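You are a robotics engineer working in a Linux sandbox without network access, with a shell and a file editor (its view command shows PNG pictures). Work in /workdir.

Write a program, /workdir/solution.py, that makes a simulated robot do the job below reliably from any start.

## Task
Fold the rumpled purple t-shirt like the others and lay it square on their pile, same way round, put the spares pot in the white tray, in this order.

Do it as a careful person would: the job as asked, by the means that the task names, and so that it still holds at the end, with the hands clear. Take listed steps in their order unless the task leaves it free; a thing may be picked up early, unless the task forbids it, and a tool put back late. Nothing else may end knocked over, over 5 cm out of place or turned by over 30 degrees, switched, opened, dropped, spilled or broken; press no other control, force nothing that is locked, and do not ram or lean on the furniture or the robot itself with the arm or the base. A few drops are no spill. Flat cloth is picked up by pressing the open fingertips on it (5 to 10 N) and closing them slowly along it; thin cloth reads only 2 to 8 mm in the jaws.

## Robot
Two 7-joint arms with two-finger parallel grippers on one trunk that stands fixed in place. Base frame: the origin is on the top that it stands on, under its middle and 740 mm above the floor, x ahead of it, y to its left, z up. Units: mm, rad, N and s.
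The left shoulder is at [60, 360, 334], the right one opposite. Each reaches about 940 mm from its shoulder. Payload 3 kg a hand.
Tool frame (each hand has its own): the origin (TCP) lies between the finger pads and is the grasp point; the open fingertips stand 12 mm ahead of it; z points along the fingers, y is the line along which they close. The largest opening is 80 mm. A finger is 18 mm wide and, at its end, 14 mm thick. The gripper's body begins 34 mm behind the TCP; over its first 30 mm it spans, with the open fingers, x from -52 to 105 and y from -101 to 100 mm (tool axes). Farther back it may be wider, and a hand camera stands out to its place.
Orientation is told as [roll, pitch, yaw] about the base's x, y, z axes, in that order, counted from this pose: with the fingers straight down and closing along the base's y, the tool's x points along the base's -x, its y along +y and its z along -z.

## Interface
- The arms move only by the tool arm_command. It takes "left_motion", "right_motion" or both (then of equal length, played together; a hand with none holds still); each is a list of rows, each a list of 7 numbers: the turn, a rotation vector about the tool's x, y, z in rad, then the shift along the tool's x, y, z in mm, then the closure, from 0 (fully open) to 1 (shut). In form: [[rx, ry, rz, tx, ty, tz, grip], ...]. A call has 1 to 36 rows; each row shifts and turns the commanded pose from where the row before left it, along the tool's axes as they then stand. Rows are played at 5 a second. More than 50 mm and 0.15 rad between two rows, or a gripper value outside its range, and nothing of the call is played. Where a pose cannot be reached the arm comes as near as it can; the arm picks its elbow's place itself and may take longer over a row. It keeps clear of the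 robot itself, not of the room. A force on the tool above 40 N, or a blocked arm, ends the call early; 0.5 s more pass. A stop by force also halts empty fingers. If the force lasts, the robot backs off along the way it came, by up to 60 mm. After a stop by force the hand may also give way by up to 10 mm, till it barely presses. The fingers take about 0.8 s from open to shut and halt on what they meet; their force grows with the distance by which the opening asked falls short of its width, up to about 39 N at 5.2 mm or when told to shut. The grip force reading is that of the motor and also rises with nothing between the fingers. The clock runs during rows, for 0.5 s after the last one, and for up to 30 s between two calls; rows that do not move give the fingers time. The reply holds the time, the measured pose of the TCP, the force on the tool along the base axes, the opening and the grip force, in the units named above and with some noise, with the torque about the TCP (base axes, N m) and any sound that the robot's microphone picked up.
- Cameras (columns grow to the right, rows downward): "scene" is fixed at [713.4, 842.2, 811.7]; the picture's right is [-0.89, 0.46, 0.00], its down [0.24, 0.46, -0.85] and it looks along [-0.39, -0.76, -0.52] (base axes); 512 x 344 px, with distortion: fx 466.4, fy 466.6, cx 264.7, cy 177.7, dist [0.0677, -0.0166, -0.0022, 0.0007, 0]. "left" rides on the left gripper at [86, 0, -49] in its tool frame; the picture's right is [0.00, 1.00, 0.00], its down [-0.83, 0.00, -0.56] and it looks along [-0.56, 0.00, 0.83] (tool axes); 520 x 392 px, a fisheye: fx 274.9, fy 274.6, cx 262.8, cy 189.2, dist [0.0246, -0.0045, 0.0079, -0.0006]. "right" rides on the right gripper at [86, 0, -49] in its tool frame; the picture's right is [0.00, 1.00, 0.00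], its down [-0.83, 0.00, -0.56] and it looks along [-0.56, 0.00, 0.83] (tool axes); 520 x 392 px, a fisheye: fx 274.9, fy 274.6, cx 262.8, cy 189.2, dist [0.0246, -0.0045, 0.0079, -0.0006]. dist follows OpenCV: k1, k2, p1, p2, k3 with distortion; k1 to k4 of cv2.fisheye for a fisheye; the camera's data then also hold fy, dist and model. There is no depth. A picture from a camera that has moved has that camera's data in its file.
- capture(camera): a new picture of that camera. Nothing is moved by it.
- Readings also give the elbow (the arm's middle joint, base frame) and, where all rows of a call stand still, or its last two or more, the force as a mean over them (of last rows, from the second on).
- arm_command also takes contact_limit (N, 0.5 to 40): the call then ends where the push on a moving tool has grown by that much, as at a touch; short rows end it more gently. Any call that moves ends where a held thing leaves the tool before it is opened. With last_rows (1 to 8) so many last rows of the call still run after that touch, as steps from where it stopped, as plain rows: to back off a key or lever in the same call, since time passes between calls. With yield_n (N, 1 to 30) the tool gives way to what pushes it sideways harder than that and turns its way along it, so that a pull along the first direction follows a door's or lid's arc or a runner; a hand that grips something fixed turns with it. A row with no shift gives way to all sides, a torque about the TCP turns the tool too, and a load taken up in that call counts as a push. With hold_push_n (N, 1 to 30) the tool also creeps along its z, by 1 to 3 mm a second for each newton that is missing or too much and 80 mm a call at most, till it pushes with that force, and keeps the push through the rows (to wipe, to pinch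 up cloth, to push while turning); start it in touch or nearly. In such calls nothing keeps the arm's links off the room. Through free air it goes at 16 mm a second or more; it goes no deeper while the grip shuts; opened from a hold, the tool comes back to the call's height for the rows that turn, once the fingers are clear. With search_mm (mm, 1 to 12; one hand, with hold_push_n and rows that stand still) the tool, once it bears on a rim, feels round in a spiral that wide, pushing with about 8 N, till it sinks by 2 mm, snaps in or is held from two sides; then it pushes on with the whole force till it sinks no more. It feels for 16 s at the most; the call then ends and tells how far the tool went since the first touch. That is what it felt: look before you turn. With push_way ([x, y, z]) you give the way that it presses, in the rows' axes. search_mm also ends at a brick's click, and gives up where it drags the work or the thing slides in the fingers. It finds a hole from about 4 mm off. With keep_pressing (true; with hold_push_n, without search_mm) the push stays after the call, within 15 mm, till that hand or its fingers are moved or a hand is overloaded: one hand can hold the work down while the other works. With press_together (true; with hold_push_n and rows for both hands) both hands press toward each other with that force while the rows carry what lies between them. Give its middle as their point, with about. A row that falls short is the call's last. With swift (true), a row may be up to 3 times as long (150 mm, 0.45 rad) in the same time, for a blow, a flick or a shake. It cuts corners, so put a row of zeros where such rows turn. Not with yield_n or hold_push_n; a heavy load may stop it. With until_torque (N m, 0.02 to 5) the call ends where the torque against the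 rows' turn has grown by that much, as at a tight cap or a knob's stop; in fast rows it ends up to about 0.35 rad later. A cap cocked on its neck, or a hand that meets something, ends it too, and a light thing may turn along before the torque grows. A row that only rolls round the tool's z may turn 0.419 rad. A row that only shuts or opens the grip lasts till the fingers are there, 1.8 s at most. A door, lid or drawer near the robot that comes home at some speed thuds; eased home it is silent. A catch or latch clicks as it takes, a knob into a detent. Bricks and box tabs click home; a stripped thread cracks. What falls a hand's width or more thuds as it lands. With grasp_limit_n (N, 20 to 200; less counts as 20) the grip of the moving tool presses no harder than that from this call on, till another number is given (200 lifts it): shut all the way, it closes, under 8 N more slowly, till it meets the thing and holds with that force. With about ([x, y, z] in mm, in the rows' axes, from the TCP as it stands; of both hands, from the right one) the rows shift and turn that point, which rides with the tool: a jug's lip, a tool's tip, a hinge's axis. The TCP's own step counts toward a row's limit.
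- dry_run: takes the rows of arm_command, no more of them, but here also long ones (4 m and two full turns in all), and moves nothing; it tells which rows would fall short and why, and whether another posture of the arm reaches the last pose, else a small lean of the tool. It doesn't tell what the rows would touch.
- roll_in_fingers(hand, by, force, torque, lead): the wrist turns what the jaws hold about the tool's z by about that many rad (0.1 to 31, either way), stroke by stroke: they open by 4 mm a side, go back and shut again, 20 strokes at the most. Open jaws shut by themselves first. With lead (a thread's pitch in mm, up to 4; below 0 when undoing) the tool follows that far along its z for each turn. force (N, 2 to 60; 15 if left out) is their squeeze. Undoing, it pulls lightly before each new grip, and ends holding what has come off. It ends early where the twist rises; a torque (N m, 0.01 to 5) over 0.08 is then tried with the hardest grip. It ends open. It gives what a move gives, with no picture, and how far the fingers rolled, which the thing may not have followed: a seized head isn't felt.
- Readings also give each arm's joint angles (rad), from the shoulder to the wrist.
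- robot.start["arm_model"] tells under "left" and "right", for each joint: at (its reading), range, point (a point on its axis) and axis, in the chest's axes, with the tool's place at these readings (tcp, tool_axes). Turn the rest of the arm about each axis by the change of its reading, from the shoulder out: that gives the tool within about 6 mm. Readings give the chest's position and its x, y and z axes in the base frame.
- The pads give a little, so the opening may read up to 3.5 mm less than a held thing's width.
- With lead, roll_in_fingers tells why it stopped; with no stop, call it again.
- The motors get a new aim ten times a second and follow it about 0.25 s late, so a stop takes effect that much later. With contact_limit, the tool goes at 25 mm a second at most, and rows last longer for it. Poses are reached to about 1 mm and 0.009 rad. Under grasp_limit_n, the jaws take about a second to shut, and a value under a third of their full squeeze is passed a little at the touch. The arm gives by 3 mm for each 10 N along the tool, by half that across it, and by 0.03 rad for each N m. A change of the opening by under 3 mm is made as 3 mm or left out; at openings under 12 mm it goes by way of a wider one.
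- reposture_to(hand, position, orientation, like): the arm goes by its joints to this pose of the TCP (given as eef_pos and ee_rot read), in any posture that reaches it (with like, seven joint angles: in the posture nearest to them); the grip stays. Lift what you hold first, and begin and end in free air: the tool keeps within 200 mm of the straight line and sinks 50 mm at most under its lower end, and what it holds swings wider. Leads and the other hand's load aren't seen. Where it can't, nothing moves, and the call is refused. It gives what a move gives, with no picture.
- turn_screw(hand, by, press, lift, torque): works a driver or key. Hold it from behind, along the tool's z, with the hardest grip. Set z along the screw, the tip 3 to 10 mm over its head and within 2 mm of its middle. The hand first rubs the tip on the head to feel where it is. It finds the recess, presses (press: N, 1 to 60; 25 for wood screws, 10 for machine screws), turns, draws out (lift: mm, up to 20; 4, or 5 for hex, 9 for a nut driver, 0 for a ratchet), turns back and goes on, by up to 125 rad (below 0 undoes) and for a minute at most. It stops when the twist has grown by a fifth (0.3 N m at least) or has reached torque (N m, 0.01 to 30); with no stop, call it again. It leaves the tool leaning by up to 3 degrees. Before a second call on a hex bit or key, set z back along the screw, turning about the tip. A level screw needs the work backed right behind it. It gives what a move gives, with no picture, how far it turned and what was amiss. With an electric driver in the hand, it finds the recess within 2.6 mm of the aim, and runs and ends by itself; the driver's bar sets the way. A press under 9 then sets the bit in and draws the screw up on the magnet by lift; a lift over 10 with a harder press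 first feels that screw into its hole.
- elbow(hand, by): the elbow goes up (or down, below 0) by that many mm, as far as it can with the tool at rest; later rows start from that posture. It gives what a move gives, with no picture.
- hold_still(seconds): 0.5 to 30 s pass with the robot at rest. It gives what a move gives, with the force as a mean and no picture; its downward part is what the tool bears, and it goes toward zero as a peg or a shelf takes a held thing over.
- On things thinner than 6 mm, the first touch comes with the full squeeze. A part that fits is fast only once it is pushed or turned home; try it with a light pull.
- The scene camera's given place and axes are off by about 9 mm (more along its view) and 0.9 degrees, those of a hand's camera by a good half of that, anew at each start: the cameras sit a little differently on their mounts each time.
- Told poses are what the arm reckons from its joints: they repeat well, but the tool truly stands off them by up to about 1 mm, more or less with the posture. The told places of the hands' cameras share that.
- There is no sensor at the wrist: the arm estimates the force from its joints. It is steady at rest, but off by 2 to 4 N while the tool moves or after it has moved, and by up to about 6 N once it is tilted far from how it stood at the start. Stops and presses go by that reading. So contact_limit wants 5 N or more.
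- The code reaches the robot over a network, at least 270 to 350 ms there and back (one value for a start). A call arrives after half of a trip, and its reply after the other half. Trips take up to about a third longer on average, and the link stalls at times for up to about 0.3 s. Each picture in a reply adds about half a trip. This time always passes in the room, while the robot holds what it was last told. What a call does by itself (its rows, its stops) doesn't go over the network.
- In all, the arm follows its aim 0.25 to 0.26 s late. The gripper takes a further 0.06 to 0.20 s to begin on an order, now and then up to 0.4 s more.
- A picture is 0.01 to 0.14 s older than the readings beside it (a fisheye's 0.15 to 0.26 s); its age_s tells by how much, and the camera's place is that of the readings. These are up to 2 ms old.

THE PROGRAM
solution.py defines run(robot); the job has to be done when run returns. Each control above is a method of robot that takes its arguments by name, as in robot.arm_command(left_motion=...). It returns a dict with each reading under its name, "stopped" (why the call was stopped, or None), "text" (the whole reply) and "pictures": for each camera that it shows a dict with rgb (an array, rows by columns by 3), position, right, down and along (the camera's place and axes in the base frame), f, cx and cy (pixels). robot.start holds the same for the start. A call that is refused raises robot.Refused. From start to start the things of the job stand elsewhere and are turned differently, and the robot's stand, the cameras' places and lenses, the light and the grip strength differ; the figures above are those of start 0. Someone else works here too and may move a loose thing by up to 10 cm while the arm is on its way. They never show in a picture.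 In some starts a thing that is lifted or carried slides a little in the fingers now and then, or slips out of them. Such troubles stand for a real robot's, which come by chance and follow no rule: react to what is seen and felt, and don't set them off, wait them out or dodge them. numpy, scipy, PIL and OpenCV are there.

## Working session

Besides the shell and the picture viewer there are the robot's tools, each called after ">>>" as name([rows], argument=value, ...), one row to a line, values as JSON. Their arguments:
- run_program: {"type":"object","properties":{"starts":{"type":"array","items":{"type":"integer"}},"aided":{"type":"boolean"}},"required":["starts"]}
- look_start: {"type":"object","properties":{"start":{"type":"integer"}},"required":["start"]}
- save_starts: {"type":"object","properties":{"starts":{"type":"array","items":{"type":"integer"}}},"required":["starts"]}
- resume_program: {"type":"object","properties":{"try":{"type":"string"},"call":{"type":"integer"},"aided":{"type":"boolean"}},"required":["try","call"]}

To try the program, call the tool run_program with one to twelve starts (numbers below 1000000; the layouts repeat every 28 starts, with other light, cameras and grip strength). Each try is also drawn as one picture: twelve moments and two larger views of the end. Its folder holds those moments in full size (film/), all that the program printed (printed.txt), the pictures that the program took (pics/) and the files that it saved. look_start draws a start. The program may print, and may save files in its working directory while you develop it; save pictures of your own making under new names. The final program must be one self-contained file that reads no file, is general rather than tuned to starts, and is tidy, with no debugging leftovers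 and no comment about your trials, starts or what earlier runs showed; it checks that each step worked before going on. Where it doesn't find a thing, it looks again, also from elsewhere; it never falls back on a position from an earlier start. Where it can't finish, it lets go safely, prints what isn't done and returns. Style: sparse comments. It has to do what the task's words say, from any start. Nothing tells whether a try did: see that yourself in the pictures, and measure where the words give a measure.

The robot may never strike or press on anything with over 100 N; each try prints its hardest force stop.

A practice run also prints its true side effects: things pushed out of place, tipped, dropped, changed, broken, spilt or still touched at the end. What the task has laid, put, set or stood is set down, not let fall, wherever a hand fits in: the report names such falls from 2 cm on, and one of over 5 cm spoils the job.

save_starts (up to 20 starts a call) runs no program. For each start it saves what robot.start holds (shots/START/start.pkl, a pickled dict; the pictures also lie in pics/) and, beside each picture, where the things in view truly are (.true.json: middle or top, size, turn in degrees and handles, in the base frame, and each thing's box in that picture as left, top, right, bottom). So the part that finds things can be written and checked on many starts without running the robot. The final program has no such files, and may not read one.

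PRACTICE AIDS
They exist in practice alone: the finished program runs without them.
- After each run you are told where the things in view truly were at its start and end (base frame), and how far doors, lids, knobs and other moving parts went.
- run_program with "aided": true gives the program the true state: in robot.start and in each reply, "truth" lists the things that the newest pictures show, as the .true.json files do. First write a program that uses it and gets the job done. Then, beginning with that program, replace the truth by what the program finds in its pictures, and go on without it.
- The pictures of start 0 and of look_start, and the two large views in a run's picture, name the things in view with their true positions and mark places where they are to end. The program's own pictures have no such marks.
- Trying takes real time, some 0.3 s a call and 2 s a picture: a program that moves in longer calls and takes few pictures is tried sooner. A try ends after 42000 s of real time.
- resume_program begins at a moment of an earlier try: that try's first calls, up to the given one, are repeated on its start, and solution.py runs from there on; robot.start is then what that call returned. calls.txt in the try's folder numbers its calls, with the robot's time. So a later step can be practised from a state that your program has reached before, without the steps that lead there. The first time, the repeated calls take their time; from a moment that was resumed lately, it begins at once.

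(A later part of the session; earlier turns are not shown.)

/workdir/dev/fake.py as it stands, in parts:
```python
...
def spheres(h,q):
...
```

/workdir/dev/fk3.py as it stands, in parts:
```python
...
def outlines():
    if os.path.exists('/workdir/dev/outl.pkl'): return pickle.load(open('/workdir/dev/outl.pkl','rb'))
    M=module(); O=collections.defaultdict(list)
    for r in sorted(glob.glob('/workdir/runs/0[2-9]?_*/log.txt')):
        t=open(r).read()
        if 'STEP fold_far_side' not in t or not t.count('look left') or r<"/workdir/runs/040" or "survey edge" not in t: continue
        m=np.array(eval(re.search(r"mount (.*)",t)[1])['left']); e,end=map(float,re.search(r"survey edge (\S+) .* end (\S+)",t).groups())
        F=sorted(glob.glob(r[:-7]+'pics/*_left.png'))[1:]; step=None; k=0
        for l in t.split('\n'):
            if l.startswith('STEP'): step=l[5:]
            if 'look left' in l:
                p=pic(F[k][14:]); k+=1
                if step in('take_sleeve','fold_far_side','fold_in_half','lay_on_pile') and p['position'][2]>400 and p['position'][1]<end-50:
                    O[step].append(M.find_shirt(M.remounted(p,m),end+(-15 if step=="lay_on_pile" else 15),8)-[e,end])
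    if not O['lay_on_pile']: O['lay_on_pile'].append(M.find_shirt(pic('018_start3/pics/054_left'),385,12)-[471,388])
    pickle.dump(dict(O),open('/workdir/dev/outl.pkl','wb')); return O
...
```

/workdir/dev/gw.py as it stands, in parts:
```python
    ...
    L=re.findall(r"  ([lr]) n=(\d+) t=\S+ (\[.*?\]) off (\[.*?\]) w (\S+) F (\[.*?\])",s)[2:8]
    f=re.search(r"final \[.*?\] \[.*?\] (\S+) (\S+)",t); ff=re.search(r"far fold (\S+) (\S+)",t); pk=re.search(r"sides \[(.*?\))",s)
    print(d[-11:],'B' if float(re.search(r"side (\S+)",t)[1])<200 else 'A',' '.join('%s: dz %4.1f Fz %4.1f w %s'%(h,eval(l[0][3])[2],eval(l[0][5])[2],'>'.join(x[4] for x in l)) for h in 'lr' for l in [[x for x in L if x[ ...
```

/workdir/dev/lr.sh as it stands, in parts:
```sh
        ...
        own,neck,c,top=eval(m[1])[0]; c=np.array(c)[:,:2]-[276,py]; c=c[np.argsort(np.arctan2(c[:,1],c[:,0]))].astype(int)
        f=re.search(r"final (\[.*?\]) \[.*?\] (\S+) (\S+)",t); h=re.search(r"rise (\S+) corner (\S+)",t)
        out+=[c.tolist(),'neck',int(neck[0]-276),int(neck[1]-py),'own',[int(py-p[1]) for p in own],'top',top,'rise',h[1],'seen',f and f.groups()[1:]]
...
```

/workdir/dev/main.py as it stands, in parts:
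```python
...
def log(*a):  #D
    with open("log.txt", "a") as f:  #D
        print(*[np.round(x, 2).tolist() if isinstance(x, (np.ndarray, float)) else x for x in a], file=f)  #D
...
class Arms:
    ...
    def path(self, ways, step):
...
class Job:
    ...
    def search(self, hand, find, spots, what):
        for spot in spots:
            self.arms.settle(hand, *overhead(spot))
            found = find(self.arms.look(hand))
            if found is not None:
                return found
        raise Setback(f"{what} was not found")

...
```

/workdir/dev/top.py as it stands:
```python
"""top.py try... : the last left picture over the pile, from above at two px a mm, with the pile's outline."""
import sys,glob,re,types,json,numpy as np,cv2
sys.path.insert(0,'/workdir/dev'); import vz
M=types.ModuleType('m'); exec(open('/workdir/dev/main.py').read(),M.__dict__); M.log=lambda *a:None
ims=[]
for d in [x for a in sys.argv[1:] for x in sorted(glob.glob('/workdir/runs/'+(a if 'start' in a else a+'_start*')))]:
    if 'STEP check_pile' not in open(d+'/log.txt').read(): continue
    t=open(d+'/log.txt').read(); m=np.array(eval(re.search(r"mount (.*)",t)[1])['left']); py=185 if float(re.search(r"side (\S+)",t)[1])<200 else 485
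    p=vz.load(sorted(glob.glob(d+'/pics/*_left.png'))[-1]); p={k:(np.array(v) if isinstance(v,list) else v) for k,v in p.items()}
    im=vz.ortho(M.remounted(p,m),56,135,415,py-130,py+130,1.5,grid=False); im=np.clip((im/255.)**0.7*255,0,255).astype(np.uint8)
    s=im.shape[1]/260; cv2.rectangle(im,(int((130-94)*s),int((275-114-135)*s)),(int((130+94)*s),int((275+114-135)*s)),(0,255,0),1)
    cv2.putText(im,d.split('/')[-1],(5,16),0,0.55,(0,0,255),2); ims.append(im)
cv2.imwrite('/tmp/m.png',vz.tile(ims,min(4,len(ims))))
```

```bash
cd /workdir/dev; cp main.py main_069.py; cat > rep.sh <<'P'
#!/bin/bash
# rep.sh run : one line a try
cd /workdir/runs; python3 - "$@" <<'Q'
import glob,re,sys
for d in sorted([x for a in sys.argv[1:] for x in glob.glob(a+'_start*')],key=lambda d:int(d.split('start')[1])):
    t=open(d+'/log.txt').read(); g=lambda p:(re.findall(p,t) or ['-'])[-1]; r=lambda x:x if x=='-' or x=='None' else '%.0f'%float(x)
    sp=re.search(r"\nstrip.* hem (\S+) \S+ top (\S+) sides (.*)",t); w=sp and [b-a for a,b in eval(sp[3])]
    s=t[t.index('\npacket'):] if '\npacket' in t else ''; L=re.findall(r"  ([lr]) n=\d+ t=\S+ \[.*?\] off \[.*?\] w (\S+)",s); L=[x[1] for x in L if float(x[1])<20][2:4]
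    ev=[e[:60] for e in re.findall(r"(EMPTY.*|MISSED|SETBACK.*|RESULT FAILED.*|would meet the other arm; short by \S+|the force on the tool passed|blocked.*|leant on.*)",t)]
    print(d.split('start')[1],'edge',g(r"survey edge (\S+)"),'nv',g(r"near v (.*)").replace(' ',''),'fold',r(g(r"far fold \S+ (\S+)")),'len',sp and round(float(sp[2])-float(sp[1])),str(w).replace(' ',''),'grip',*L,'rise',r(g(r"rise (\S+)")),'size',r(g(r"final \[.*?\] \[.*?\] (\S+)")),r(g(r"final \[.*?\] \[.*?\] \S+ (\S+)")),'heart',r(g(r"final.* heart (\S+)")),*ev)
Q
P
chmod +x rep.sh; ./rep.sh 068
```

```text
96 edge 474.0 nv [-86,-86,-86,-83,-79,-92,-95] fold 67 len 431 [146,149,149,149,148,169,164] grip 6.4 6.0 rise 5 size 228 180 heart - EMPTY ['right']
97 edge 472.0 nv [-94,-94,-91,-88,-77,-89,-92] fold 70 len 396 [165,159,155,152,144,171] grip 6.6 6.6 rise 8 size 222 182 heart - would meet the other arm; short by 8.0
98 edge 474.0 nv [-101,-100,-93,-88,-81,-87,-88] fold 74 len 424 [153,157,157,158,155,173,161] grip 6.6 7.4 rise 0 size 227 184 heart - EMPTY ['right'] EMPTY ['right']
99 edge 477.0 nv [-90,-94,-89,-83,-83,-94,-94] fold 67 len 439 [146,154,155,154,151,176,166] grip 8.2 7.2 rise 2 size 225 191 heart - EMPTY ['right'] EMPTY ['right']
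100 edge 476.0 nv [-77,-89,-87,-82,-78,-89,-90] fold 72 len 423 [139,156,159,156,150,177,160] grip 6.8 6.2 rise 2 size 224 190 heart - EMPTY ['right'] EMPTY ['right']
101 edge 474.0 nv [-84,-93,-92,-85,-82,-95,-99] fold 64 len 412 [141,152,152,150,145,184,159] grip 6.4 6.8 rise 4 size - - heart - EMPTY ['right'] would meet the other arm; short by 8.0 RESULT FAILED folding the shirt on to the pile the finished 
102 edge 474.0 nv [-97,-95,-89,-82,-80,-88,-88] fold 73 len 421 [154,159,158,155,153,174,160] grip 7.4 6.8 rise 5 size 228 198 heart - EMPTY ['right']
103 edge 473.0 nv [-70,-80,-80,-77,-73,-84,-90] fold 75 len 417 [143,154,154,154,150,170,168] grip 7.0 7.3 rise 4 size 226 180 heart -
104 edge 472.0 nv [-81,-86,-86,-82,-73,-83,-82] fold 79 len 415 [162,168,168,164,155,164,164] grip 7.3 7.3 rise 0 size 227 187 heart - would meet the other arm; short by 8.0
105 edge 474.0 nv [-85,-87,-85,-82,-76,-90,-93] fold 70 len 412 [151,155,153,152,147,179,161] grip 6.9 6.7 rise 7 size 225 179 heart - would meet the other arm; short by 4.0 would meet the other arm; short by 5.0
106 edge 472.0 nv [-75,-79,-78,-76,-71,-84,-86] fold 75 len 411 [151,157,154,155,151,167,165] grip 7.0 7.0 rise 3 size 223 184 heart -
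107 edge 474.0 nv [-87,-89,-87,-83,-79,-89,-92] fold 72 len 418 [146,153,151,153,147,177,156] grip 7.0 7.7 rise 2 size 225 186 heart - EMPTY ['right']
```

>>> run_program(starts=[108,109,110,111,112,113,114,115,116,117,118,119])

```text
start 108: the program ran to its end; ended at 259 s after 113 calls; force stops 0; side effects: none; picture: runs/069_start108/film.png
truly, at the start (base frame, mm): purple t-shirt middle [278.0, -185.0, 22.0], its own corners (two of the hem, then the upper outer ends) [[334.0, -183.0, 3.0], [272.0, -189.0, 2.0], [272.0, -115.0, 1.0], [274.0, -308.0, 2.0]], the middle of its top edge [222.0, -199.0, 2.0], 22% lying open; spares pot middle [211.0, -659.0, 17.0], turned 98.0 degrees; order tray top [289.0, -513.0, 4.0], turned 70.0 degrees; white tray middle [289.0, -513.0, 11.0], turned 70.0 degrees
truly, at the end (base frame, mm): purple t-shirt middle [273.0, 183.0, 56.0], its own corners (two of the hem, then the upper outer ends) [[183.0, 147.0, 45.0], [190.0, 213.0, 44.0], [226.0, 124.0, 66.0], [229.0, 240.0, 65.0]], the middle of its top edge [162.0, 182.0, 42.0], 26% lying open; spares pot middle [290.0, -516.0, 21.0], turned 100.0 degrees; order tray top [289.0, -513.0, 4.0], turned 70.0 degrees; white tray middle [289.0, -513.0, 11.0], turned 70.0 degrees; folded purple t-shirt middle [276.0, 185.0, 31.0], turned 91.0 degrees; folded purple t-shirt middle [265.0, 181.0, 10.0], turned 88.0 degrees

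start 109: the program ran to its end; ended at 274 s after 113 calls; force stops 0; side effects: none; picture: runs/069_start109/film.png
truly, at the start (base frame, mm): purple t-shirt middle [225.0, 71.0, 22.0], its own corners (two of the hem, then the upper outer ends) [[275.0, 96.0, 3.0], [221.0, 65.0, 2.0], [190.0, 132.0, 1.0], [272.0, -42.0, 2.0]], the middle of its top edge [180.0, 35.0, 2.0], 22% lying open; spares pot middle [48.0, -115.0, 17.0], turned -36.0 degrees; order tray top [289.0, -287.0, 4.0], turned 112.0 degrees; white tray middle [289.0, -287.0, 11.0], turned 112.0 degrees
truly, at the end (base frame, mm): purple t-shirt middle [281.0, 491.0, 56.0], its own corners (two of the hem, then the upper outer ends) [[184.0, 452.0, 51.0], [199.0, 530.0, 43.0], [228.0, 441.0, 63.0], [236.0, 554.0, 60.0]], the middle of its top edge [173.0, 488.0, 43.0], 25% lying open; spares pot middle [288.0, -290.0, 21.0], turned -36.0 degrees; order tray top [289.0, -287.0, 4.0], turned 112.0 degrees; white tray middle [289.0, -287.0, 11.0], turned 112.0 degrees; folded purple t-shirt middle [275.0, 485.0, 31.0], turned 91.0 degrees; folded purple t-shirt middle [265.0, 481.0, 10.0], turned 89.0 degrees

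start 110: the program ran to its end; ended at 285 s after 117 calls; force stops 0; side effects: none; picture: runs/069_start110/film.png
truly, at the start (base frame, mm): purple t-shirt middle [224.0, 30.0, 22.0], its own corners (two of the hem, then the upper outer ends) [[273.0, 56.0, 3.0], [220.0, 24.0, 2.0], [188.0, 91.0, 1.0], [273.0, -83.0, 2.0]], the middle of its top edge [179.0, -7.0, 2.0], 22% lying open; spares pot middle [143.0, -218.0, 17.0], turned -126.0 degrees; order tray top [268.0, -215.0, 4.0], turned -52.0 degrees; white tray middle [268.0, -215.0, 11.0], turned -52.0 degrees
truly, at the end (base frame, mm): purple t-shirt middle [279.0, 485.0, 56.0], its own corners (two of the hem, then the upper outer ends) [[189.0, 472.0, 53.0], [192.0, 518.0, 44.0], [240.0, 419.0, 67.0], [234.0, 542.0, 59.0]], the middle of its top edge [175.0, 493.0, 43.0], 25% lying open; spares pot middle [270.0, -218.0, 21.0], turned -167.0 degrees; order tray top [268.0, -216.0, 4.0], turned -52.0 degrees; white tray middle [268.0, -216.0, 11.0], turned -52.0 degrees; folded purple t-shirt middle [275.0, 485.0, 31.0], turned 91.0 degrees; folded purple t-shirt middle [265.0, 481.0, 10.0], turned 89.0 degrees

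start 111: the program ran to its end; ended at 272 s after 113 calls; force stops 0; side effects: none; picture: runs/069_start111/film.png
truly, at the start (base frame, mm): purple t-shirt middle [306.0, 72.0, 22.0], its own corners (two of the hem, then the upper outer ends) [[361.0, 72.0, 3.0], [300.0, 68.0, 2.0], [302.0, 142.0, 1.0], [297.0, -51.0, 2.0]], the middle of its top edge [249.0, 59.0, 2.0], 22% lying open; spares pot middle [245.0, -368.0, 17.0], turned -82.0 degrees; order tray top [205.0, -147.0, 4.0], turned 155.0 degrees
truly, at the end (base frame, mm): purple t-shirt middle [285.0, 490.0, 55.0], its own corners (two of the hem, then the upper outer ends) [[187.0, 451.0, 53.0], [173.0, 544.0, 46.0], [247.0, 437.0, 61.0], [246.0, 551.0, 55.0]], the middle of its top edge [180.0, 495.0, 52.0], 26% lying open; spares pot middle [213.0, -152.0, 21.0], turned -81.0 degrees; order tray top [205.0, -147.0, 4.0], turned 155.0 degrees; white tray middle [205.0, -147.0, 11.0], turned 155.0 degrees; folded purple t-shirt middle [275.0, 485.0, 31.0], turned 91.0 degrees; folded purple t-shirt middle [265.0, 481.0, 10.0], turned 89.0 degrees

start 112: the program ran to its end; ended at 265 s after 116 calls; force stops 0; side effects: none; picture: runs/069_start112/film.png
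truly, at the start (base frame, mm): purple t-shirt middle [244.0, 104.0, 22.0], its own corners (two of the hem, then the upper outer ends) [[299.0, 110.0, 3.0], [238.0, 100.0, 2.0], [232.0, 173.0, 1.0], [248.0, -19.0, 2.0]], the middle of its top edge [189.0, 86.0, 2.0], 22% lying open; spares pot middle [40.0, -150.0, 17.0], turned 95.0 degrees; order tray top [315.0, -341.0, 4.0], turned -136.0 degrees; white tray middle [315.0, -341.0, 11.0], turned -136.0 degrees
truly, at the end (base frame, mm): purple t-shirt middle [278.0, 486.0, 56.0], its own corners (two of the hem, then the upper outer ends) [[192.0, 443.0, 44.0], [187.0, 521.0, 46.0], [227.0, 434.0, 66.0], [236.0, 544.0, 64.0]], the middle of its top edge [163.0, 489.0, 43.0], 26% lying open; spares pot middle [314.0, -338.0, 21.0], turned 85.0 degrees; order tray top [315.0, -341.0, 4.0], turned -136.0 degrees; white tray middle [315.0, -341.0, 11.0], turned -136.0 degrees; folded purple t-shirt middle [275.0, 485.0, 31.0], turned 91.0 degrees; folded purple t-shirt middle [265.0, 481.0, 10.0], turned 89.0 degrees

start 113: the program ran to its end; ended at 280 s after 115 calls; force stops 0; side effects: none; picture: runs/069_start113/film.png
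truly, at the start (base frame, mm): purple t-shirt middle [212.0, 45.0, 22.0], its own corners (two of the hem, then the upper outer ends) [[264.0, 64.0, 3.0], [208.0, 40.0, 2.0], [184.0, 110.0, 1.0], [247.0, -73.0, 2.0]], the middle of its top edge [164.0, 14.0, 2.0], 22% lying open; spares pot middle [131.0, -145.0, 17.0], turned -120.0 degrees; order tray top [295.0, -222.0, 4.0], turned 94.0 degrees
truly, at the end (base frame, mm): purple t-shirt middle [281.0, 485.0, 55.0], its own corners (two of the hem, then the upper outer ends) [[198.0, 454.0, 48.0], [202.0, 520.0, 52.0], [238.0, 420.0, 68.0], [235.0, 546.0, 53.0]], the middle of its top edge [163.0, 485.0, 43.0], 27% lying open; spares pot middle [288.0, -222.0, 21.0], turned -141.0 degrees; order tray top [295.0, -222.0, 4.0], turned 94.0 degrees; white tray middle [295.0, -222.0, 11.0], turned 94.0 degrees; folded purple t-shirt middle [275.0, 485.0, 31.0], turned 91.0 degrees; folded purple t-shirt middle [265.0, 481.0, 10.0], turned 89.0 degrees

start 114: the program ran to its end; ended at 284 s after 119 calls; force stops 0; side effects: none; picture: runs/069_start114/film.png
truly, at the start (base frame, mm): purple t-shirt middle [313.0, 123.0, 22.0], its own corners (two of the hem, then the upper outer ends) [[358.0, 156.0, 3.0], [310.0, 116.0, 2.0], [268.0, 176.0, 1.0], [380.0, 19.0, 1.0]], the middle of its top edge [276.0, 79.0, 2.0], 22% lying open; spares pot middle [52.0, -177.0, 17.0], turned -151.0 degrees; order tray top [277.0, -146.0, 4.0], turned -162.0 degrees; white tray middle [277.0, -146.0, 11.0], turned -162.0 degrees
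truly, at the end (base frame, mm): purple t-shirt middle [279.0, 487.0, 56.0], its own corners (two of the hem, then the upper outer ends) [[201.0, 428.0, 51.0], [197.0, 528.0, 43.0], [237.0, 438.0, 79.0], [242.0, 548.0, 54.0]], the middle of its top edge [174.0, 494.0, 43.0], 25% lying open; spares pot middle [275.0, -148.0, 21.0], turned 139.0 degrees; order tray top [277.0, -146.0, 4.0], turned -162.0 degrees; white tray middle [277.0, -146.0, 11.0], turned -162.0 degrees; folded purple t-shirt middle [275.0, 485.0, 31.0], turned 91.0 degrees; folded purple t-shirt middle [265.0, 481.0, 10.0], turned 89.0 degrees

start 115: the program ran to its end; ended at 286 s after 112 calls; force stops 0; side effects: none; picture: runs/069_start115/film.png
truly, at the start (base frame, mm): purple t-shirt middle [279.0, 13.0, 22.0], its own corners (two of the hem, then the upper outer ends) [[334.0, 13.0, 3.0], [273.0, 9.0, 2.0], [275.0, 83.0, 1.0], [270.0, -110.0, 2.0]], the middle of its top edge [222.0, 0.0, 2.0], 22% lying open; spares pot middle [64.0, -194.0, 17.0], turned -101.0 degrees; order tray top [256.0, -355.0, 4.0], turned 148.0 degrees; white tray middle [256.0, -355.0, 11.0], turned 148.0 degrees
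truly, at the end (base frame, mm): purple t-shirt middle [280.0, 486.0, 54.0], its own corners (two of the hem, then the upper outer ends) [[189.0, 456.0, 51.0], [186.0, 519.0, 43.0], [232.0, 430.0, 64.0], [238.0, 554.0, 52.0]], the middle of its top edge [164.0, 483.0, 43.0], 26% lying open; spares pot middle [250.0, -356.0, 21.0], turned 178.0 degrees; order tray top [256.0, -355.0, 4.0], turned 148.0 degrees; folded purple t-shirt middle [275.0, 485.0, 31.0], turned 91.0 degrees; folded purple t-shirt middle [265.0, 481.0, 10.0], turned 89.0 degrees; white tray middle [256.0, -355.0, 11.0], turned 148.0 degrees
Not done: stowing the pot, because a move ended early (stopped in row 3 (right hand): the arm was blocked (forearm on something outside); the commanded pose is now the measured one).

start 116: the program ran to its end; ended at 274 s after 115 calls; force stops 0; side effects: none; picture: runs/069_start116/film.png
truly, at the start (base frame, mm): purple t-shirt middle [252.0, -136.0, 22.0], its own corners (two of the hem, then the upper outer ends) [[303.0, -112.0, 3.0], [248.0, -142.0, 2.0], [219.0, -74.0, 1.0], [297.0, -251.0, 2.0]], the middle of its top edge [207.0, -171.0, 2.0], 22% lying open; spares pot middle [251.0, -412.0, 17.0], turned -67.0 degrees; order tray top [132.0, -646.0, 4.0], turned 135.0 degrees; white tray middle [132.0, -646.0, 11.0], turned 135.0 degrees
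truly, at the end (base frame, mm): purple t-shirt middle [278.0, 185.0, 56.0], its own corners (two of the hem, then the upper outer ends) [[193.0, 142.0, 45.0], [191.0, 222.0, 43.0], [221.0, 117.0, 68.0], [239.0, 252.0, 61.0]], the middle of its top edge [158.0, 187.0, 40.0], 25% lying open; spares pot middle [130.0, -646.0, 21.0], turned -67.0 degrees; order tray top [132.0, -646.0, 4.0], turned 135.0 degrees; white tray middle [132.0, -646.0, 11.0], turned 135.0 degrees; folded purple t-shirt middle [275.0, 185.0, 31.0], turned 91.0 degrees; folded purple t-shirt middle [265.0, 181.0, 10.0], turned 89.0 degrees

start 117: the program ran to its end; ended at 265 s after 115 calls; force stops 0; side effects: none; picture: runs/069_start117/film.png
truly, at the start (base frame, mm): purple t-shirt middle [270.0, 14.0, 22.0], its own corners (two of the hem, then the upper outer ends) [[309.0, 54.0, 3.0], [268.0, 7.0, 2.0], [217.0, 60.0, 1.0], [352.0, -78.0, 1.0]], the middle of its top edge [239.0, -35.0, 2.0], 22% lying open; spares pot middle [168.0, -218.0, 17.0], turned 78.0 degrees; order tray top [343.0, -257.0, 4.0], turned 10.0 degrees; white tray middle [343.0, -257.0, 11.0], turned 10.0 degrees
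truly, at the end (base frame, mm): purple t-shirt middle [280.0, 487.0, 56.0], its own corners (two of the hem, then the upper outer ends) [[191.0, 445.0, 50.0], [193.0, 522.0, 52.0], [245.0, 430.0, 75.0], [230.0, 536.0, 55.0]], the middle of its top edge [171.0, 491.0, 43.0], 26% lying open; spares pot middle [337.0, -262.0, 21.0], turned 28.0 degrees; order tray top [343.0, -257.0, 4.0], turned 10.0 degrees; white tray middle [343.0, -257.0, 11.0], turned 10.0 degrees; folded purple t-shirt middle [275.0, 485.0, 31.0], turned 91.0 degrees; folded purple t-shirt middle [265.0, 481.0, 10.0], turned 89.0 degrees

start 118: the program ran to its end; ended at 271 s after 113 calls; force stops 0; side effects: none; picture: runs/069_start118/film.png
truly, at the start (base frame, mm): purple t-shirt middle [197.0, 118.0, 22.0], its own corners (two of the hem, then the upper outer ends) [[252.0, 131.0, 3.0], [192.0, 113.0, 2.0], [178.0, 186.0, 1.0], [217.0, -3.0, 1.0]], the middle of its top edge [145.0, 93.0, 2.0], 22% lying open; spares pot middle [201.0, -173.0, 17.0], turned 126.0 degrees; order tray top [340.0, -311.0, 4.0], turned -65.0 degrees; white tray middle [340.0, -311.0, 11.0], turned -65.0 degrees
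truly, at the end (base frame, mm): purple t-shirt middle [280.0, 487.0, 55.0], its own corners (two of the hem, then the upper outer ends) [[188.0, 442.0, 45.0], [203.0, 532.0, 58.0], [237.0, 436.0, 65.0], [240.0, 548.0, 57.0]], the middle of its top edge [163.0, 496.0, 43.0], 27% lying open; spares pot middle [339.0, -316.0, 21.0], turned 125.0 degrees; order tray top [340.0, -311.0, 4.0], turned -65.0 degrees; white tray middle [340.0, -311.0, 11.0], turned -65.0 degrees; folded purple t-shirt middle [275.0, 485.0, 31.0], turned 91.0 degrees; folded purple t-shirt middle [265.0, 481.0, 10.0], turned 89.0 degrees

start 119: the program ran to its end; ended at 269 s after 119 calls; force stops 0; side effects: none; picture: runs/069_start119/film.png
truly, at the start (base frame, mm): purple t-shirt middle [321.0, -172.0, 22.0], its own corners (two of the hem, then the upper outer ends) [[367.0, -140.0, 3.0], [318.0, -179.0, 2.0], [277.0, -118.0, 1.0], [386.0, -277.0, 2.0]], the middle of its top edge [283.0, -215.0, 2.0], 22% lying open; spares pot middle [137.0, -615.0, 17.0], turned -33.0 degrees; order tray top [338.0, -449.0, 4.0], turned -4.0 degrees
truly, at the end (base frame, mm): purple t-shirt middle [279.0, 187.0, 56.0], its own corners (two of the hem, then the upper outer ends) [[192.0, 171.0, 50.0], [201.0, 218.0, 47.0], [234.0, 130.0, 63.0], [251.0, 245.0, 63.0]], the middle of its top edge [171.0, 193.0, 43.0], 25% lying open; spares pot middle [335.0, -444.0, 21.0], turned -34.0 degrees; order tray top [338.0, -449.0, 4.0], turned -4.0 degrees; white tray middle [338.0, -449.0, 11.0], turned -4.0 degrees; folded purple t-shirt middle [275.0, 185.0, 31.0], turned 91.0 degrees; folded purple t-shirt middle [265.0, 181.0, 10.0], turned 89.0 degrees
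```

```bash
cd /workdir/dev; ./rep.sh 069; python3 top.py 069; sed -n '/^RESULT done folding/,$p' ../runs/069_start115/log.txt | cut -c1-330; tail -12 ../runs/069_start115/calls.txt
```

```text
108 edge 468.0 nv [-93,-96,-91,-85,-78,-82,-80] fold 83 len 419 [153,160,163,161,160,166,164] grip 7.6 6.9 rise 0 size 222 190 heart -4
109 edge 470.0 nv [-70,-84,-81,-78,-79,-92,-94] fold 73 len 411 [159,160,157,152,153,176,164] grip 6.1 7.2 rise -1 size 222 191 heart 1
110 edge 470.0 nv [-83,-90,-87,-81,-75,-80,-80] fold 83 len 428 [140,159,163,165,160,166,167] grip 7.0 7.0 rise 0 size 222 184 heart -8 EMPTY ['right']
111 edge 471.0 nv [-90,-94,-92,-86,-84,-88,-89] fold 76 len 430 [156,171,173,171,165,172,173] grip 7.4 7.2 rise 0 size 222 199 heart 1
112 edge 467.0 nv [-75,-83,-85,-84,-80,-87,-91] fold 77 len 425 [151,161,166,167,160,168,173] grip 6.5 6.1 rise 2 size 227 190 heart -6
113 edge 473.0 nv [-80,-85,-84,-78,-74,-83,-86] fold 81 len 420 [156,167,167,163,156,165,167] grip 6.8 7.7 rise 4 size 229 191 heart -3
114 edge 468.0 nv [-84,-90,-91,-88,-86,-89,-81] fold 76 len 428 [152,163,165,164,161,164,157] grip 6.4 7.8 rise 3 size 221 191 heart -6
115 edge 470.0 nv [-78,-84,-85,-83,-83,-87,-91] fold 74 len 424 [155,167,164,162,158,171,163] grip 6.7 7.0 rise 4 size 227 185 heart 1 blocked (forearm on something outside); the commanded pose i SETBACK a move ended early (stopped in row 6 (right hand): t blocked (forearm on something outside); the commanded pose i RESULT FAILED stowing the pot a move ended early (stopped in
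116 edge 466.0 nv [-67,-78,-76,-71,-67,-72,-73] fold 83 len 410 [141,153,152,149,150,155,157] grip 7.8 7.0 rise 4 size 217 168 heart -9
117 edge 472.0 nv [-86,-92,-89,-82,-80,-86,-89] fold 77 len 421 [158,166,167,163,160,168,161] grip 7.7 7.4 rise 2 size 220 190 heart -4
118 edge 474.0 nv [-85,-89,-88,-85,-79,-84,-87] fold 80 len 422 [149,161,162,164,158,164,163] grip 7.2 7.2 rise -3 size 226 195 heart -14
119 edge 472.0 nv [-87,-94,-90,-84,-79,-87,-85] fold 78 len 422 [148,165,166,164,161,168,163] grip 8.0 7.2 rise 0 size 222 182 heart -3
RESULT done folding the shirt on to the pile
  r settle t=242.5 [403.2, -267.3, 331.2] q [0.2, -0.2, 0.0, 2.3, 0.1, 1.7, 0.2] dev 0.01 None
   look right []
   tray 0.69 [260.0, -356.0]
  r settle t=245.1 [403.2, -267.3, 331.2] q [0.2, -0.2, 0.0, 2.3, 0.1, 1.7, 0.2] dev 0.01 None
   look right []
  r settle t=247.7 [304.3, -356.2, 241.4] q [0.0, -0.4, -0.0, 2.7, 0.0, 1.4, 0.0] dev 0.0 None
   look right []
   tray 0.73 [250.0, -356.0]
STEP pot [66.62, -196.24] [250.0, -356.0] 240.18 38.31
  r settle t=253.0 [78.6, -129.3, 126.8] q [1.4, -0.1, 0.0, 2.8, 0.0, 1.1, 0.0] dev 0.03 None
  r n=1 t=254.5 [78.9, -129.2, 126.9] off [0.52, 0.34, 0.22] w 79.5 F [-0.7, 0.9, 1.2] q [1.4, -0.1, 0.0, 2.8, 0.0, 1.1, 0.0]
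   look right []
pot [66.62, -196.24] [65.14, -198.12] 80.0 38.0
  r n=2 t=256.5 [71.3, -164.5, 68.6] off [0.28, 0.27, 0.26] w 79.5 F [-1.6, 2.4, -0.2] q [1.4, 0.0, 0.1, 2.9, 0.1, 0.9, 0.0]
   look right []
pot close [65.57, -195.91]
  r n=4 t=260.1 [66.4, -195.5, 25.4] off [0.83, 0.41, 0.4] w 79.5 F [-1.3, 0.9, 0.5] q [1.4, 0.2, 0.1, 3.0, 0.1, 0.7, 0.0]
  r n=3 t=263.7 [66.1, -195.9, 25.1] off [0.53, 0.01, 0.1] w 37.0 F [-1.4, 0.8, 0.8] q [1.4, 0.2, 0.1, 3.0, 0.1, 0.6, 0.0]
  r n=19 t=268.5 [249.7, -355.5, 60.8] off [-0.3, 0.5, -0.2] w 37.0 F [0.1, 0.8, -1.3] q [0.7, 0.1, -0.7, 2.9, 0.1, 0.8, -0.1]
   look right []
   tray 0.59 [252.0, -358.0]
  r n=6 t=271.9 [249.6, -355.7, 29.0] off [-0.4, 0.3, 2.0] w 37.0 F [0.7, 0.0, -0.2] q [0.7, 0.3, -0.6, 2.9, 0.3, 0.7, -0.2]
   TEXT stopped in row 6 (right hand): the force on the tool changed by as much as was asked; the commanded pose now lies on the row's line, as far along as the tool got ["stopped in row 6 (right hand): the force on the tool changed by as much as was asked; the commanded pose now lies on the row's line, as far along as the tool 
placed at [249.6, -355.7, 29.0]
  r n=3 t=273.6 [249.5, -355.7, 28.9] off [-0.1, 0.0, -0.1] w 48.1 F [0.5, 0.1, -0.6] q [0.7, 0.3, -0.6, 2.9, 0.3, 0.7, -0.2]
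  r n=6 t=276.1 [305.8, -356.6, 189.8] off [0.39, -0.6, -2.12] w 48.1 F [-0.2, -0.1, -0.5] q [0.7, -0.3, -0.7, 2.7, -0.2, 1.3, 0.2]
   TEXT stopped in row 6 (right hand): the arm was blocked (forearm on something outside); the commanded pose is now the measured one ['the right forearm leant on something, up to 15 N', 'stops so far: 1', 'stopped in row 6 (right hand): the arm was blocked (forearm on something outside); the commanded pose is now the measured o
SETBACK a move ended early (stopped in row 6 (right hand): the arm was blocked (forearm on something outside); the commanded pose is now the measured one)
  r n=5 t=278.7 [307.2, -356.3, 194.6] off [-64.64, 0.04, -113.17] w 79.9 F [-0.1, 0.1, -0.1] q [0.6, -0.3, -0.6, 2.7, -0.1, 1.3, 0.1]
   TEXT stopped in row 3 (right hand): the arm was blocked (forearm on something outside); the commanded pose is now the measured one ['the right forearm leant on something, up to 34 N', 'stops so far: 2', 'stopped in row 3 (right hand): the arm was blocked (forearm on something outside); the commanded pose is now the measured o
RESULT FAILED stowing the pot a move ended early (stopped in row 3 (right hand): the arm was blocked (forearm on something outside); the commanded pose is now the measured one)
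  l n=3 t=280.2 [401.5, 485.2, 351.7] off [0.15, -0.65, -0.31] w 48.1 F [-2.6, 1.0, -0.1] q [-0.3, -0.2, -0.0, 2.2, -0.1, 1.7, -0.2]
  l settle t=281.6 [424.2, 412.5, 360.7] q [-0.1, -0.2, 0.0, 2.2, -0.1, 1.8, -0.1] dev 0.0 None
  r n=3 t=283.1 [322.2, -356.0, 224.4] off [-0.11, 0.16, -0.12] w 55.1 F [0.1, 1.3, -0.7] q [0.6, -0.3, -0.6, 2.7, -0.1, 1.4, 0.1]
  r settle t=285.4 [424.8, -267.2, 361.2] q [0.2, -0.2, -0.0, 2.1, 0.1, 1.7, 0.2] dev 0.01 None
101 260.1 s arm_command
102 263.7 s arm_command
103 268.5 s arm_command
104 268.8 s capture
105 271.9 s arm_command
106 273.6 s arm_command
107 276.1 s arm_command
108 278.7 s arm_command
109 280.2 s arm_command
110 281.6 s reposture_to
111 283.1 s arm_command
112 285.4 s reposture_to
```

View /tmp/m.png

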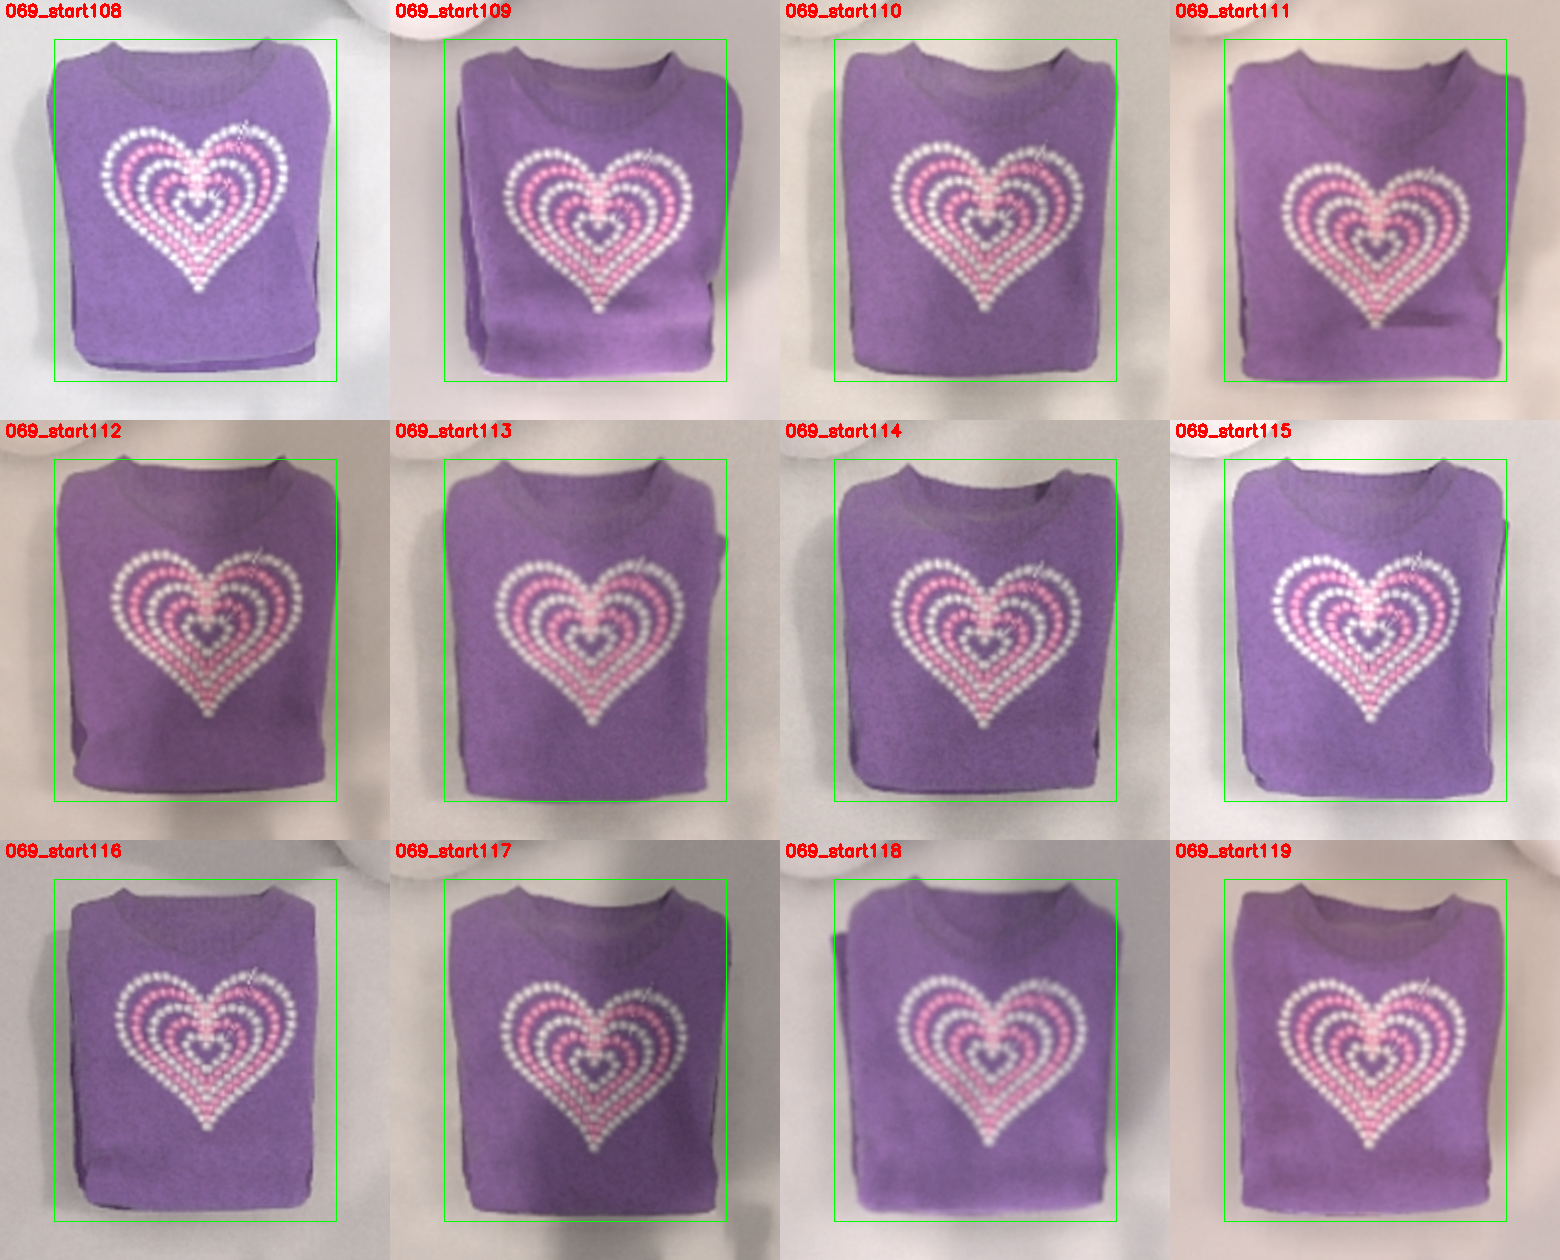

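```bash
cd /workdir/dev; head -3 fk4.py fk5.py fk6.py | cut -c1-160; cat fk5.py; cd ../runs; python3 - <<'P'
import glob,re,sys,numpy as np
sys.path.insert(0,'/workdir/dev')
from fake import *
# wall margins at the logged joint angles of real tries
R={}
for d in sorted(glob.glob('/workdir/runs/05[78]_start*')+glob.glob('/workdir/runs/06[89]_start*')):
    t=open(d+'/log.txt').read(); m=re.search(r"side (\S+)",t); B=m and float(m[1])<200; step='survey'; k=0
    for l in t.split('\n'):
        if l.startswith('STEP'): step=l.split()[1]; k=0
        if l.startswith('RESULT done fold'): step='pot0'; k=0
        m=re.match(r"  ([lr]) (n=|settle).* q (\[.*?\])",l)
        if m:
            h='left' if m[1]=='l' else 'right'; q=np.array(eval(m[3])); o=spheres(h,q); k+=1
            side=min(c[1]-r+(845 if B else 545) for c,r in o.values()); back=min(c[0]-r+200 for c,r in o.values())
            R.setdefault((step,'side'),[]).append((round(side),d[-6:],k,q[:4].tolist())); R.setdefault((step,'back'+m[1]),[]).append((round(back),d[-6:],k,q[:4].tolist()))
for k,v in R.items():
    v=sorted(v)
    if v[0][0]<50: print(k,*v[:7])
P
```

```text
==> fk4.py <==
"""Scores postures for the half fold."""
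import sys,itertools,warnings; warnings.simplefilter('ignore')
from fk3 import *

==> fk5.py <==
"""Scores postures for pinching the packet's fold."""
import sys,itertools,warnings; warnings.simplefilter('ignore')
from fk3 import *

==> fk6.py <==
"""Scores postures for the half fold."""
import sys,itertools,warnings; warnings.simplefilter('ignore')
from fk3 import *
"""Scores postures for pinching the packet's fold."""
import sys,itertools,warnings; warnings.simplefilter('ignore')
from fk3 import *
def trial(n,grip,ang,ll,lr,tilt,sw):
    M=module(); f=Rob(n); f.worst={}; f.step='pre'; np.random.seed(0); arms=M.Arms(f); U=M.heading(ang)
    def pair(c,z,along,ll,lr,pitch=0,spread=72):
        fr=M.Frame(c,along); P=M.turn(np.cross(M.UP,[*fr.U,0]),pitch)
        return {"left":(fr.at(0,-spread,z),P@M.leaning(-fr.V,ll)),"right":(fr.at(0,spread,z),P@M.leaning(fr.V,lr))}
    grip=np.array(grip,float); o=pair(grip,80,U,ll,lr,tilt)
    arms.settle('right',o['right'][0]+[100,-100,80],o['right'][1]); arms.settle('left',o['left'][0]+[0,0,30],o['left'][1],swing=sw)
    f.step='pinch'
    try: arms.go(o,pair(grip,16,U,ll,lr,tilt),pair(grip+22*U,16,U,ll,lr,tilt)); q0={h:f.q[h].round(1).tolist() for h in f.q}
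    except M.Setback: return [(-99,'','blocked')],0
    f.step='lift'
    try: arms.go(pair(grip+30*U,50,U,ll,lr),pair(grip+45*U+[40,0],150,M.heading(75),ll,lr),pair(grip+[78,40],274,M.heading(55),ll,lr,10))
    except M.Setback: return [(-98,'','blocked')],0
    W={k:v for k,v in f.worst.items() if k[0]!='pre'}
    need=lambda k:0 if 'table' in k else -5 if ':j' in k else 5 if 'pile' in k else 20 if 'S' in k and 'arms' in k else 30 if 'arms' in k else 15
    return sorted((round(v[0]-need(v[1])),k[0],v[1]) for k,v in W.items())[:4],q0
if __name__=='__main__':
    from multiprocessing import Pool
    cases={'A':(3,(333,177),81),'B':(14,(333,-123),80)}
    t=sys.argv[1]; P=list(itertools.product(*[eval(a) for a in sys.argv[2:6]]))
    for p,r in zip(P,Pool(2).starmap(trial,[cases[t]+p for p in P])): print(p,r[0],r[1] and r[1]['left'])
('survey', 'side') (4, 'tart72', 4, [0.5, -0.6, -0.2, 2.7]) (5, 'tart87', 4, [0.6, -0.5, -0.3, 2.6]) (9, 'tart94', 4, [0.5, -0.5, -0.3, 2.7]) (18, 'tart85', 4, [0.5, -0.5, -0.2, 2.7]) (18, 'tart86', 4, [0.5, -0.5, -0.2, 2.7]) (18, 'tart90', 4, [0.5, -0.5, -0.2, 2.6]) (18, 'tart92', 4, [0.5, -0.5, -0.2, 2.7])
('survey', 'backl') (34, 'tart95', 3, [0.4, -0.6, -0.3, 2.7]) (41, 'tart67', 3, [0.5, -0.6, -0.4, 2.7]) (41, 'tart72', 3, [0.5, -0.6, -0.4, 2.7]) (41, 'tart74', 3, [0.5, -0.6, -0.4, 2.7]) (41, 'tart79', 3, [0.5, -0.6, -0.4, 2.7]) (41, 'tart81', 3, [0.5, -0.6, -0.4, 2.7]) (41, 'tart83', 3, [0.5, -0.6, -0.5, 2.7])
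('survey', 'backr') (42, 'tart72', 4, [0.5, -0.6, -0.2, 2.7]) (50, 'tart70', 4, [0.2, -0.5, -0.7, 2.5]) (53, 'tart76', 4, [0.3, -0.5, -0.1, 2.7]) (59, 'tart62', 4, [0.4, -0.5, -0.2, 2.7]) (59, 'tart67', 4, [0.4, -0.5, -0.1, 2.7]) (59, 'tart74', 4, [0.4, -0.5, -0.2, 2.7]) (59, 'tart79', 4, [0.4, -0.5, -0.2, 2.7])
('hang', 'side') (37, 'art115', 1, [-0.1, 0.2, -0.1, 2.0]) (37, 'art115', 2, [-0.1, 0.2, -0.1, 2.0]) (37, 'art118', 1, [-0.1, 0.2, -0.1, 2.0]) (37, 'art118', 2, [-0.1, 0.2, -0.1, 2.0]) (37, 'tart96', 1, [-0.1, 0.2, -0.1, 2.0]) (37, 'tart96', 2, [-0.1, 0.2, -0.1, 2.0]) (54, 'art100', 1, [-0.1, 0.2, 0.0, 2.0])
('lay_on_pile', 'side') (44, 'art102', 14, [-0.4, 0.7, 1.4, 2.1]) (63, 'art100', 8, [-0.0, 1.2, 1.1, 1.6]) (63, 'art100', 10, [0.1, 1.3, 1.0, 1.5]) (63, 'art100', 12, [0.0, 1.1, 1.2, 1.3]) (63, 'art100', 14, [-0.3, 0.7, 1.3, 2.1]) (63, 'art101', 8, [-0.1, 1.2, 1.1, 1.7]) (63, 'art101', 10, [0.0, 1.3, 1.0, 1.6])
('lay_on_pile', 'backl') (41, 'art109', 11, [-0.5, -0.6, 0.7, 2.7]) (47, 'art101', 15, [0.1, -0.5, -0.5, 2.7]) (47, 'art109', 13, [-0.1, -0.5, 0.4, 2.6]) (47, 'art113', 15, [0.1, -0.5, -0.5, 2.7]) (47, 'tart62', 15, [0.1, -0.5, -0.5, 2.7]) (47, 'tart86', 15, [0.1, -0.5, -0.5, 2.7]) (47, 'tart92', 15, [0.1, -0.5, -0.5, 2.7])
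('pot0', 'side') (33, 'tart76', 3, [0.6, -0.5, 0.0, 2.8]) (34, 'tart90', 4, [-0.1, -0.5, -0.0, 2.3]) (44, 'art107', 3, [0.7, -0.4, 0.0, 2.7]) (44, 'tart79', 3, [0.7, -0.4, 0.0, 2.7]) (44, 'tart90', 5, [-0.1, -0.1, 0.0, 2.3]) (51, 'art104', 3, [0.6, -0.4, 0.0, 2.8]) (51, 'art111', 3, [0.6, -0.4, 0.0, 2.7])
('pot0', 'backr') (47, 'tart90', 4, [-0.1, -0.5, -0.0, 2.3]) (73, 'tart76', 3, [0.6, -0.5, 0.0, 2.8]) (75, 'art115', 3, [0.0, -0.4, -0.0, 2.7]) (78, 'art116', 2, [-0.2, -0.4, -0.0, 2.3]) (97, 'art104', 3, [0.6, -0.4, 0.0, 2.8]) (97, 'art111', 3, [0.6, -0.4, 0.0, 2.7]) (97, 'tart83', 3, [0.6, -0.4, 0.0, 2.7])
('pot', 'side') (7, 'art115', 9, [0.7, -0.3, -0.7, 2.7]) (14, 'art115', 10, [0.6, -0.3, -0.6, 2.7]) (14, 'art115', 13, [0.6, -0.3, -0.6, 2.7]) (33, 'art104', 13, [-0.1, -0.4, -0.0, 2.3]) (33, 'art105', 13, [-0.1, -0.4, -0.0, 2.3]) (33, 'tart76', 12, [0.6, -0.5, 0.0, 2.8]) (34, 'art114', 13, [-0.1, -0.5, -0.0, 2.3])
('pot', 'backr') (47, 'art114', 13, [-0.1, -0.5, -0.0, 2.3]) (47, 'tart82', 13, [-0.1, -0.5, -0.0, 2.3]) (47, 'tart83', 13, [-0.1, -0.5, 0.0, 2.3]) (50, 'tart93', 12, [0.2, -0.5, 0.0, 2.8]) (73, 'tart76', 12, [0.6, -0.5, 0.0, 2.8]) (76, 'art104', 13, [-0.1, -0.4, -0.0, 2.3]) (76, 'art105', 13, [-0.1, -0.4, -0.0, 2.3])
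```

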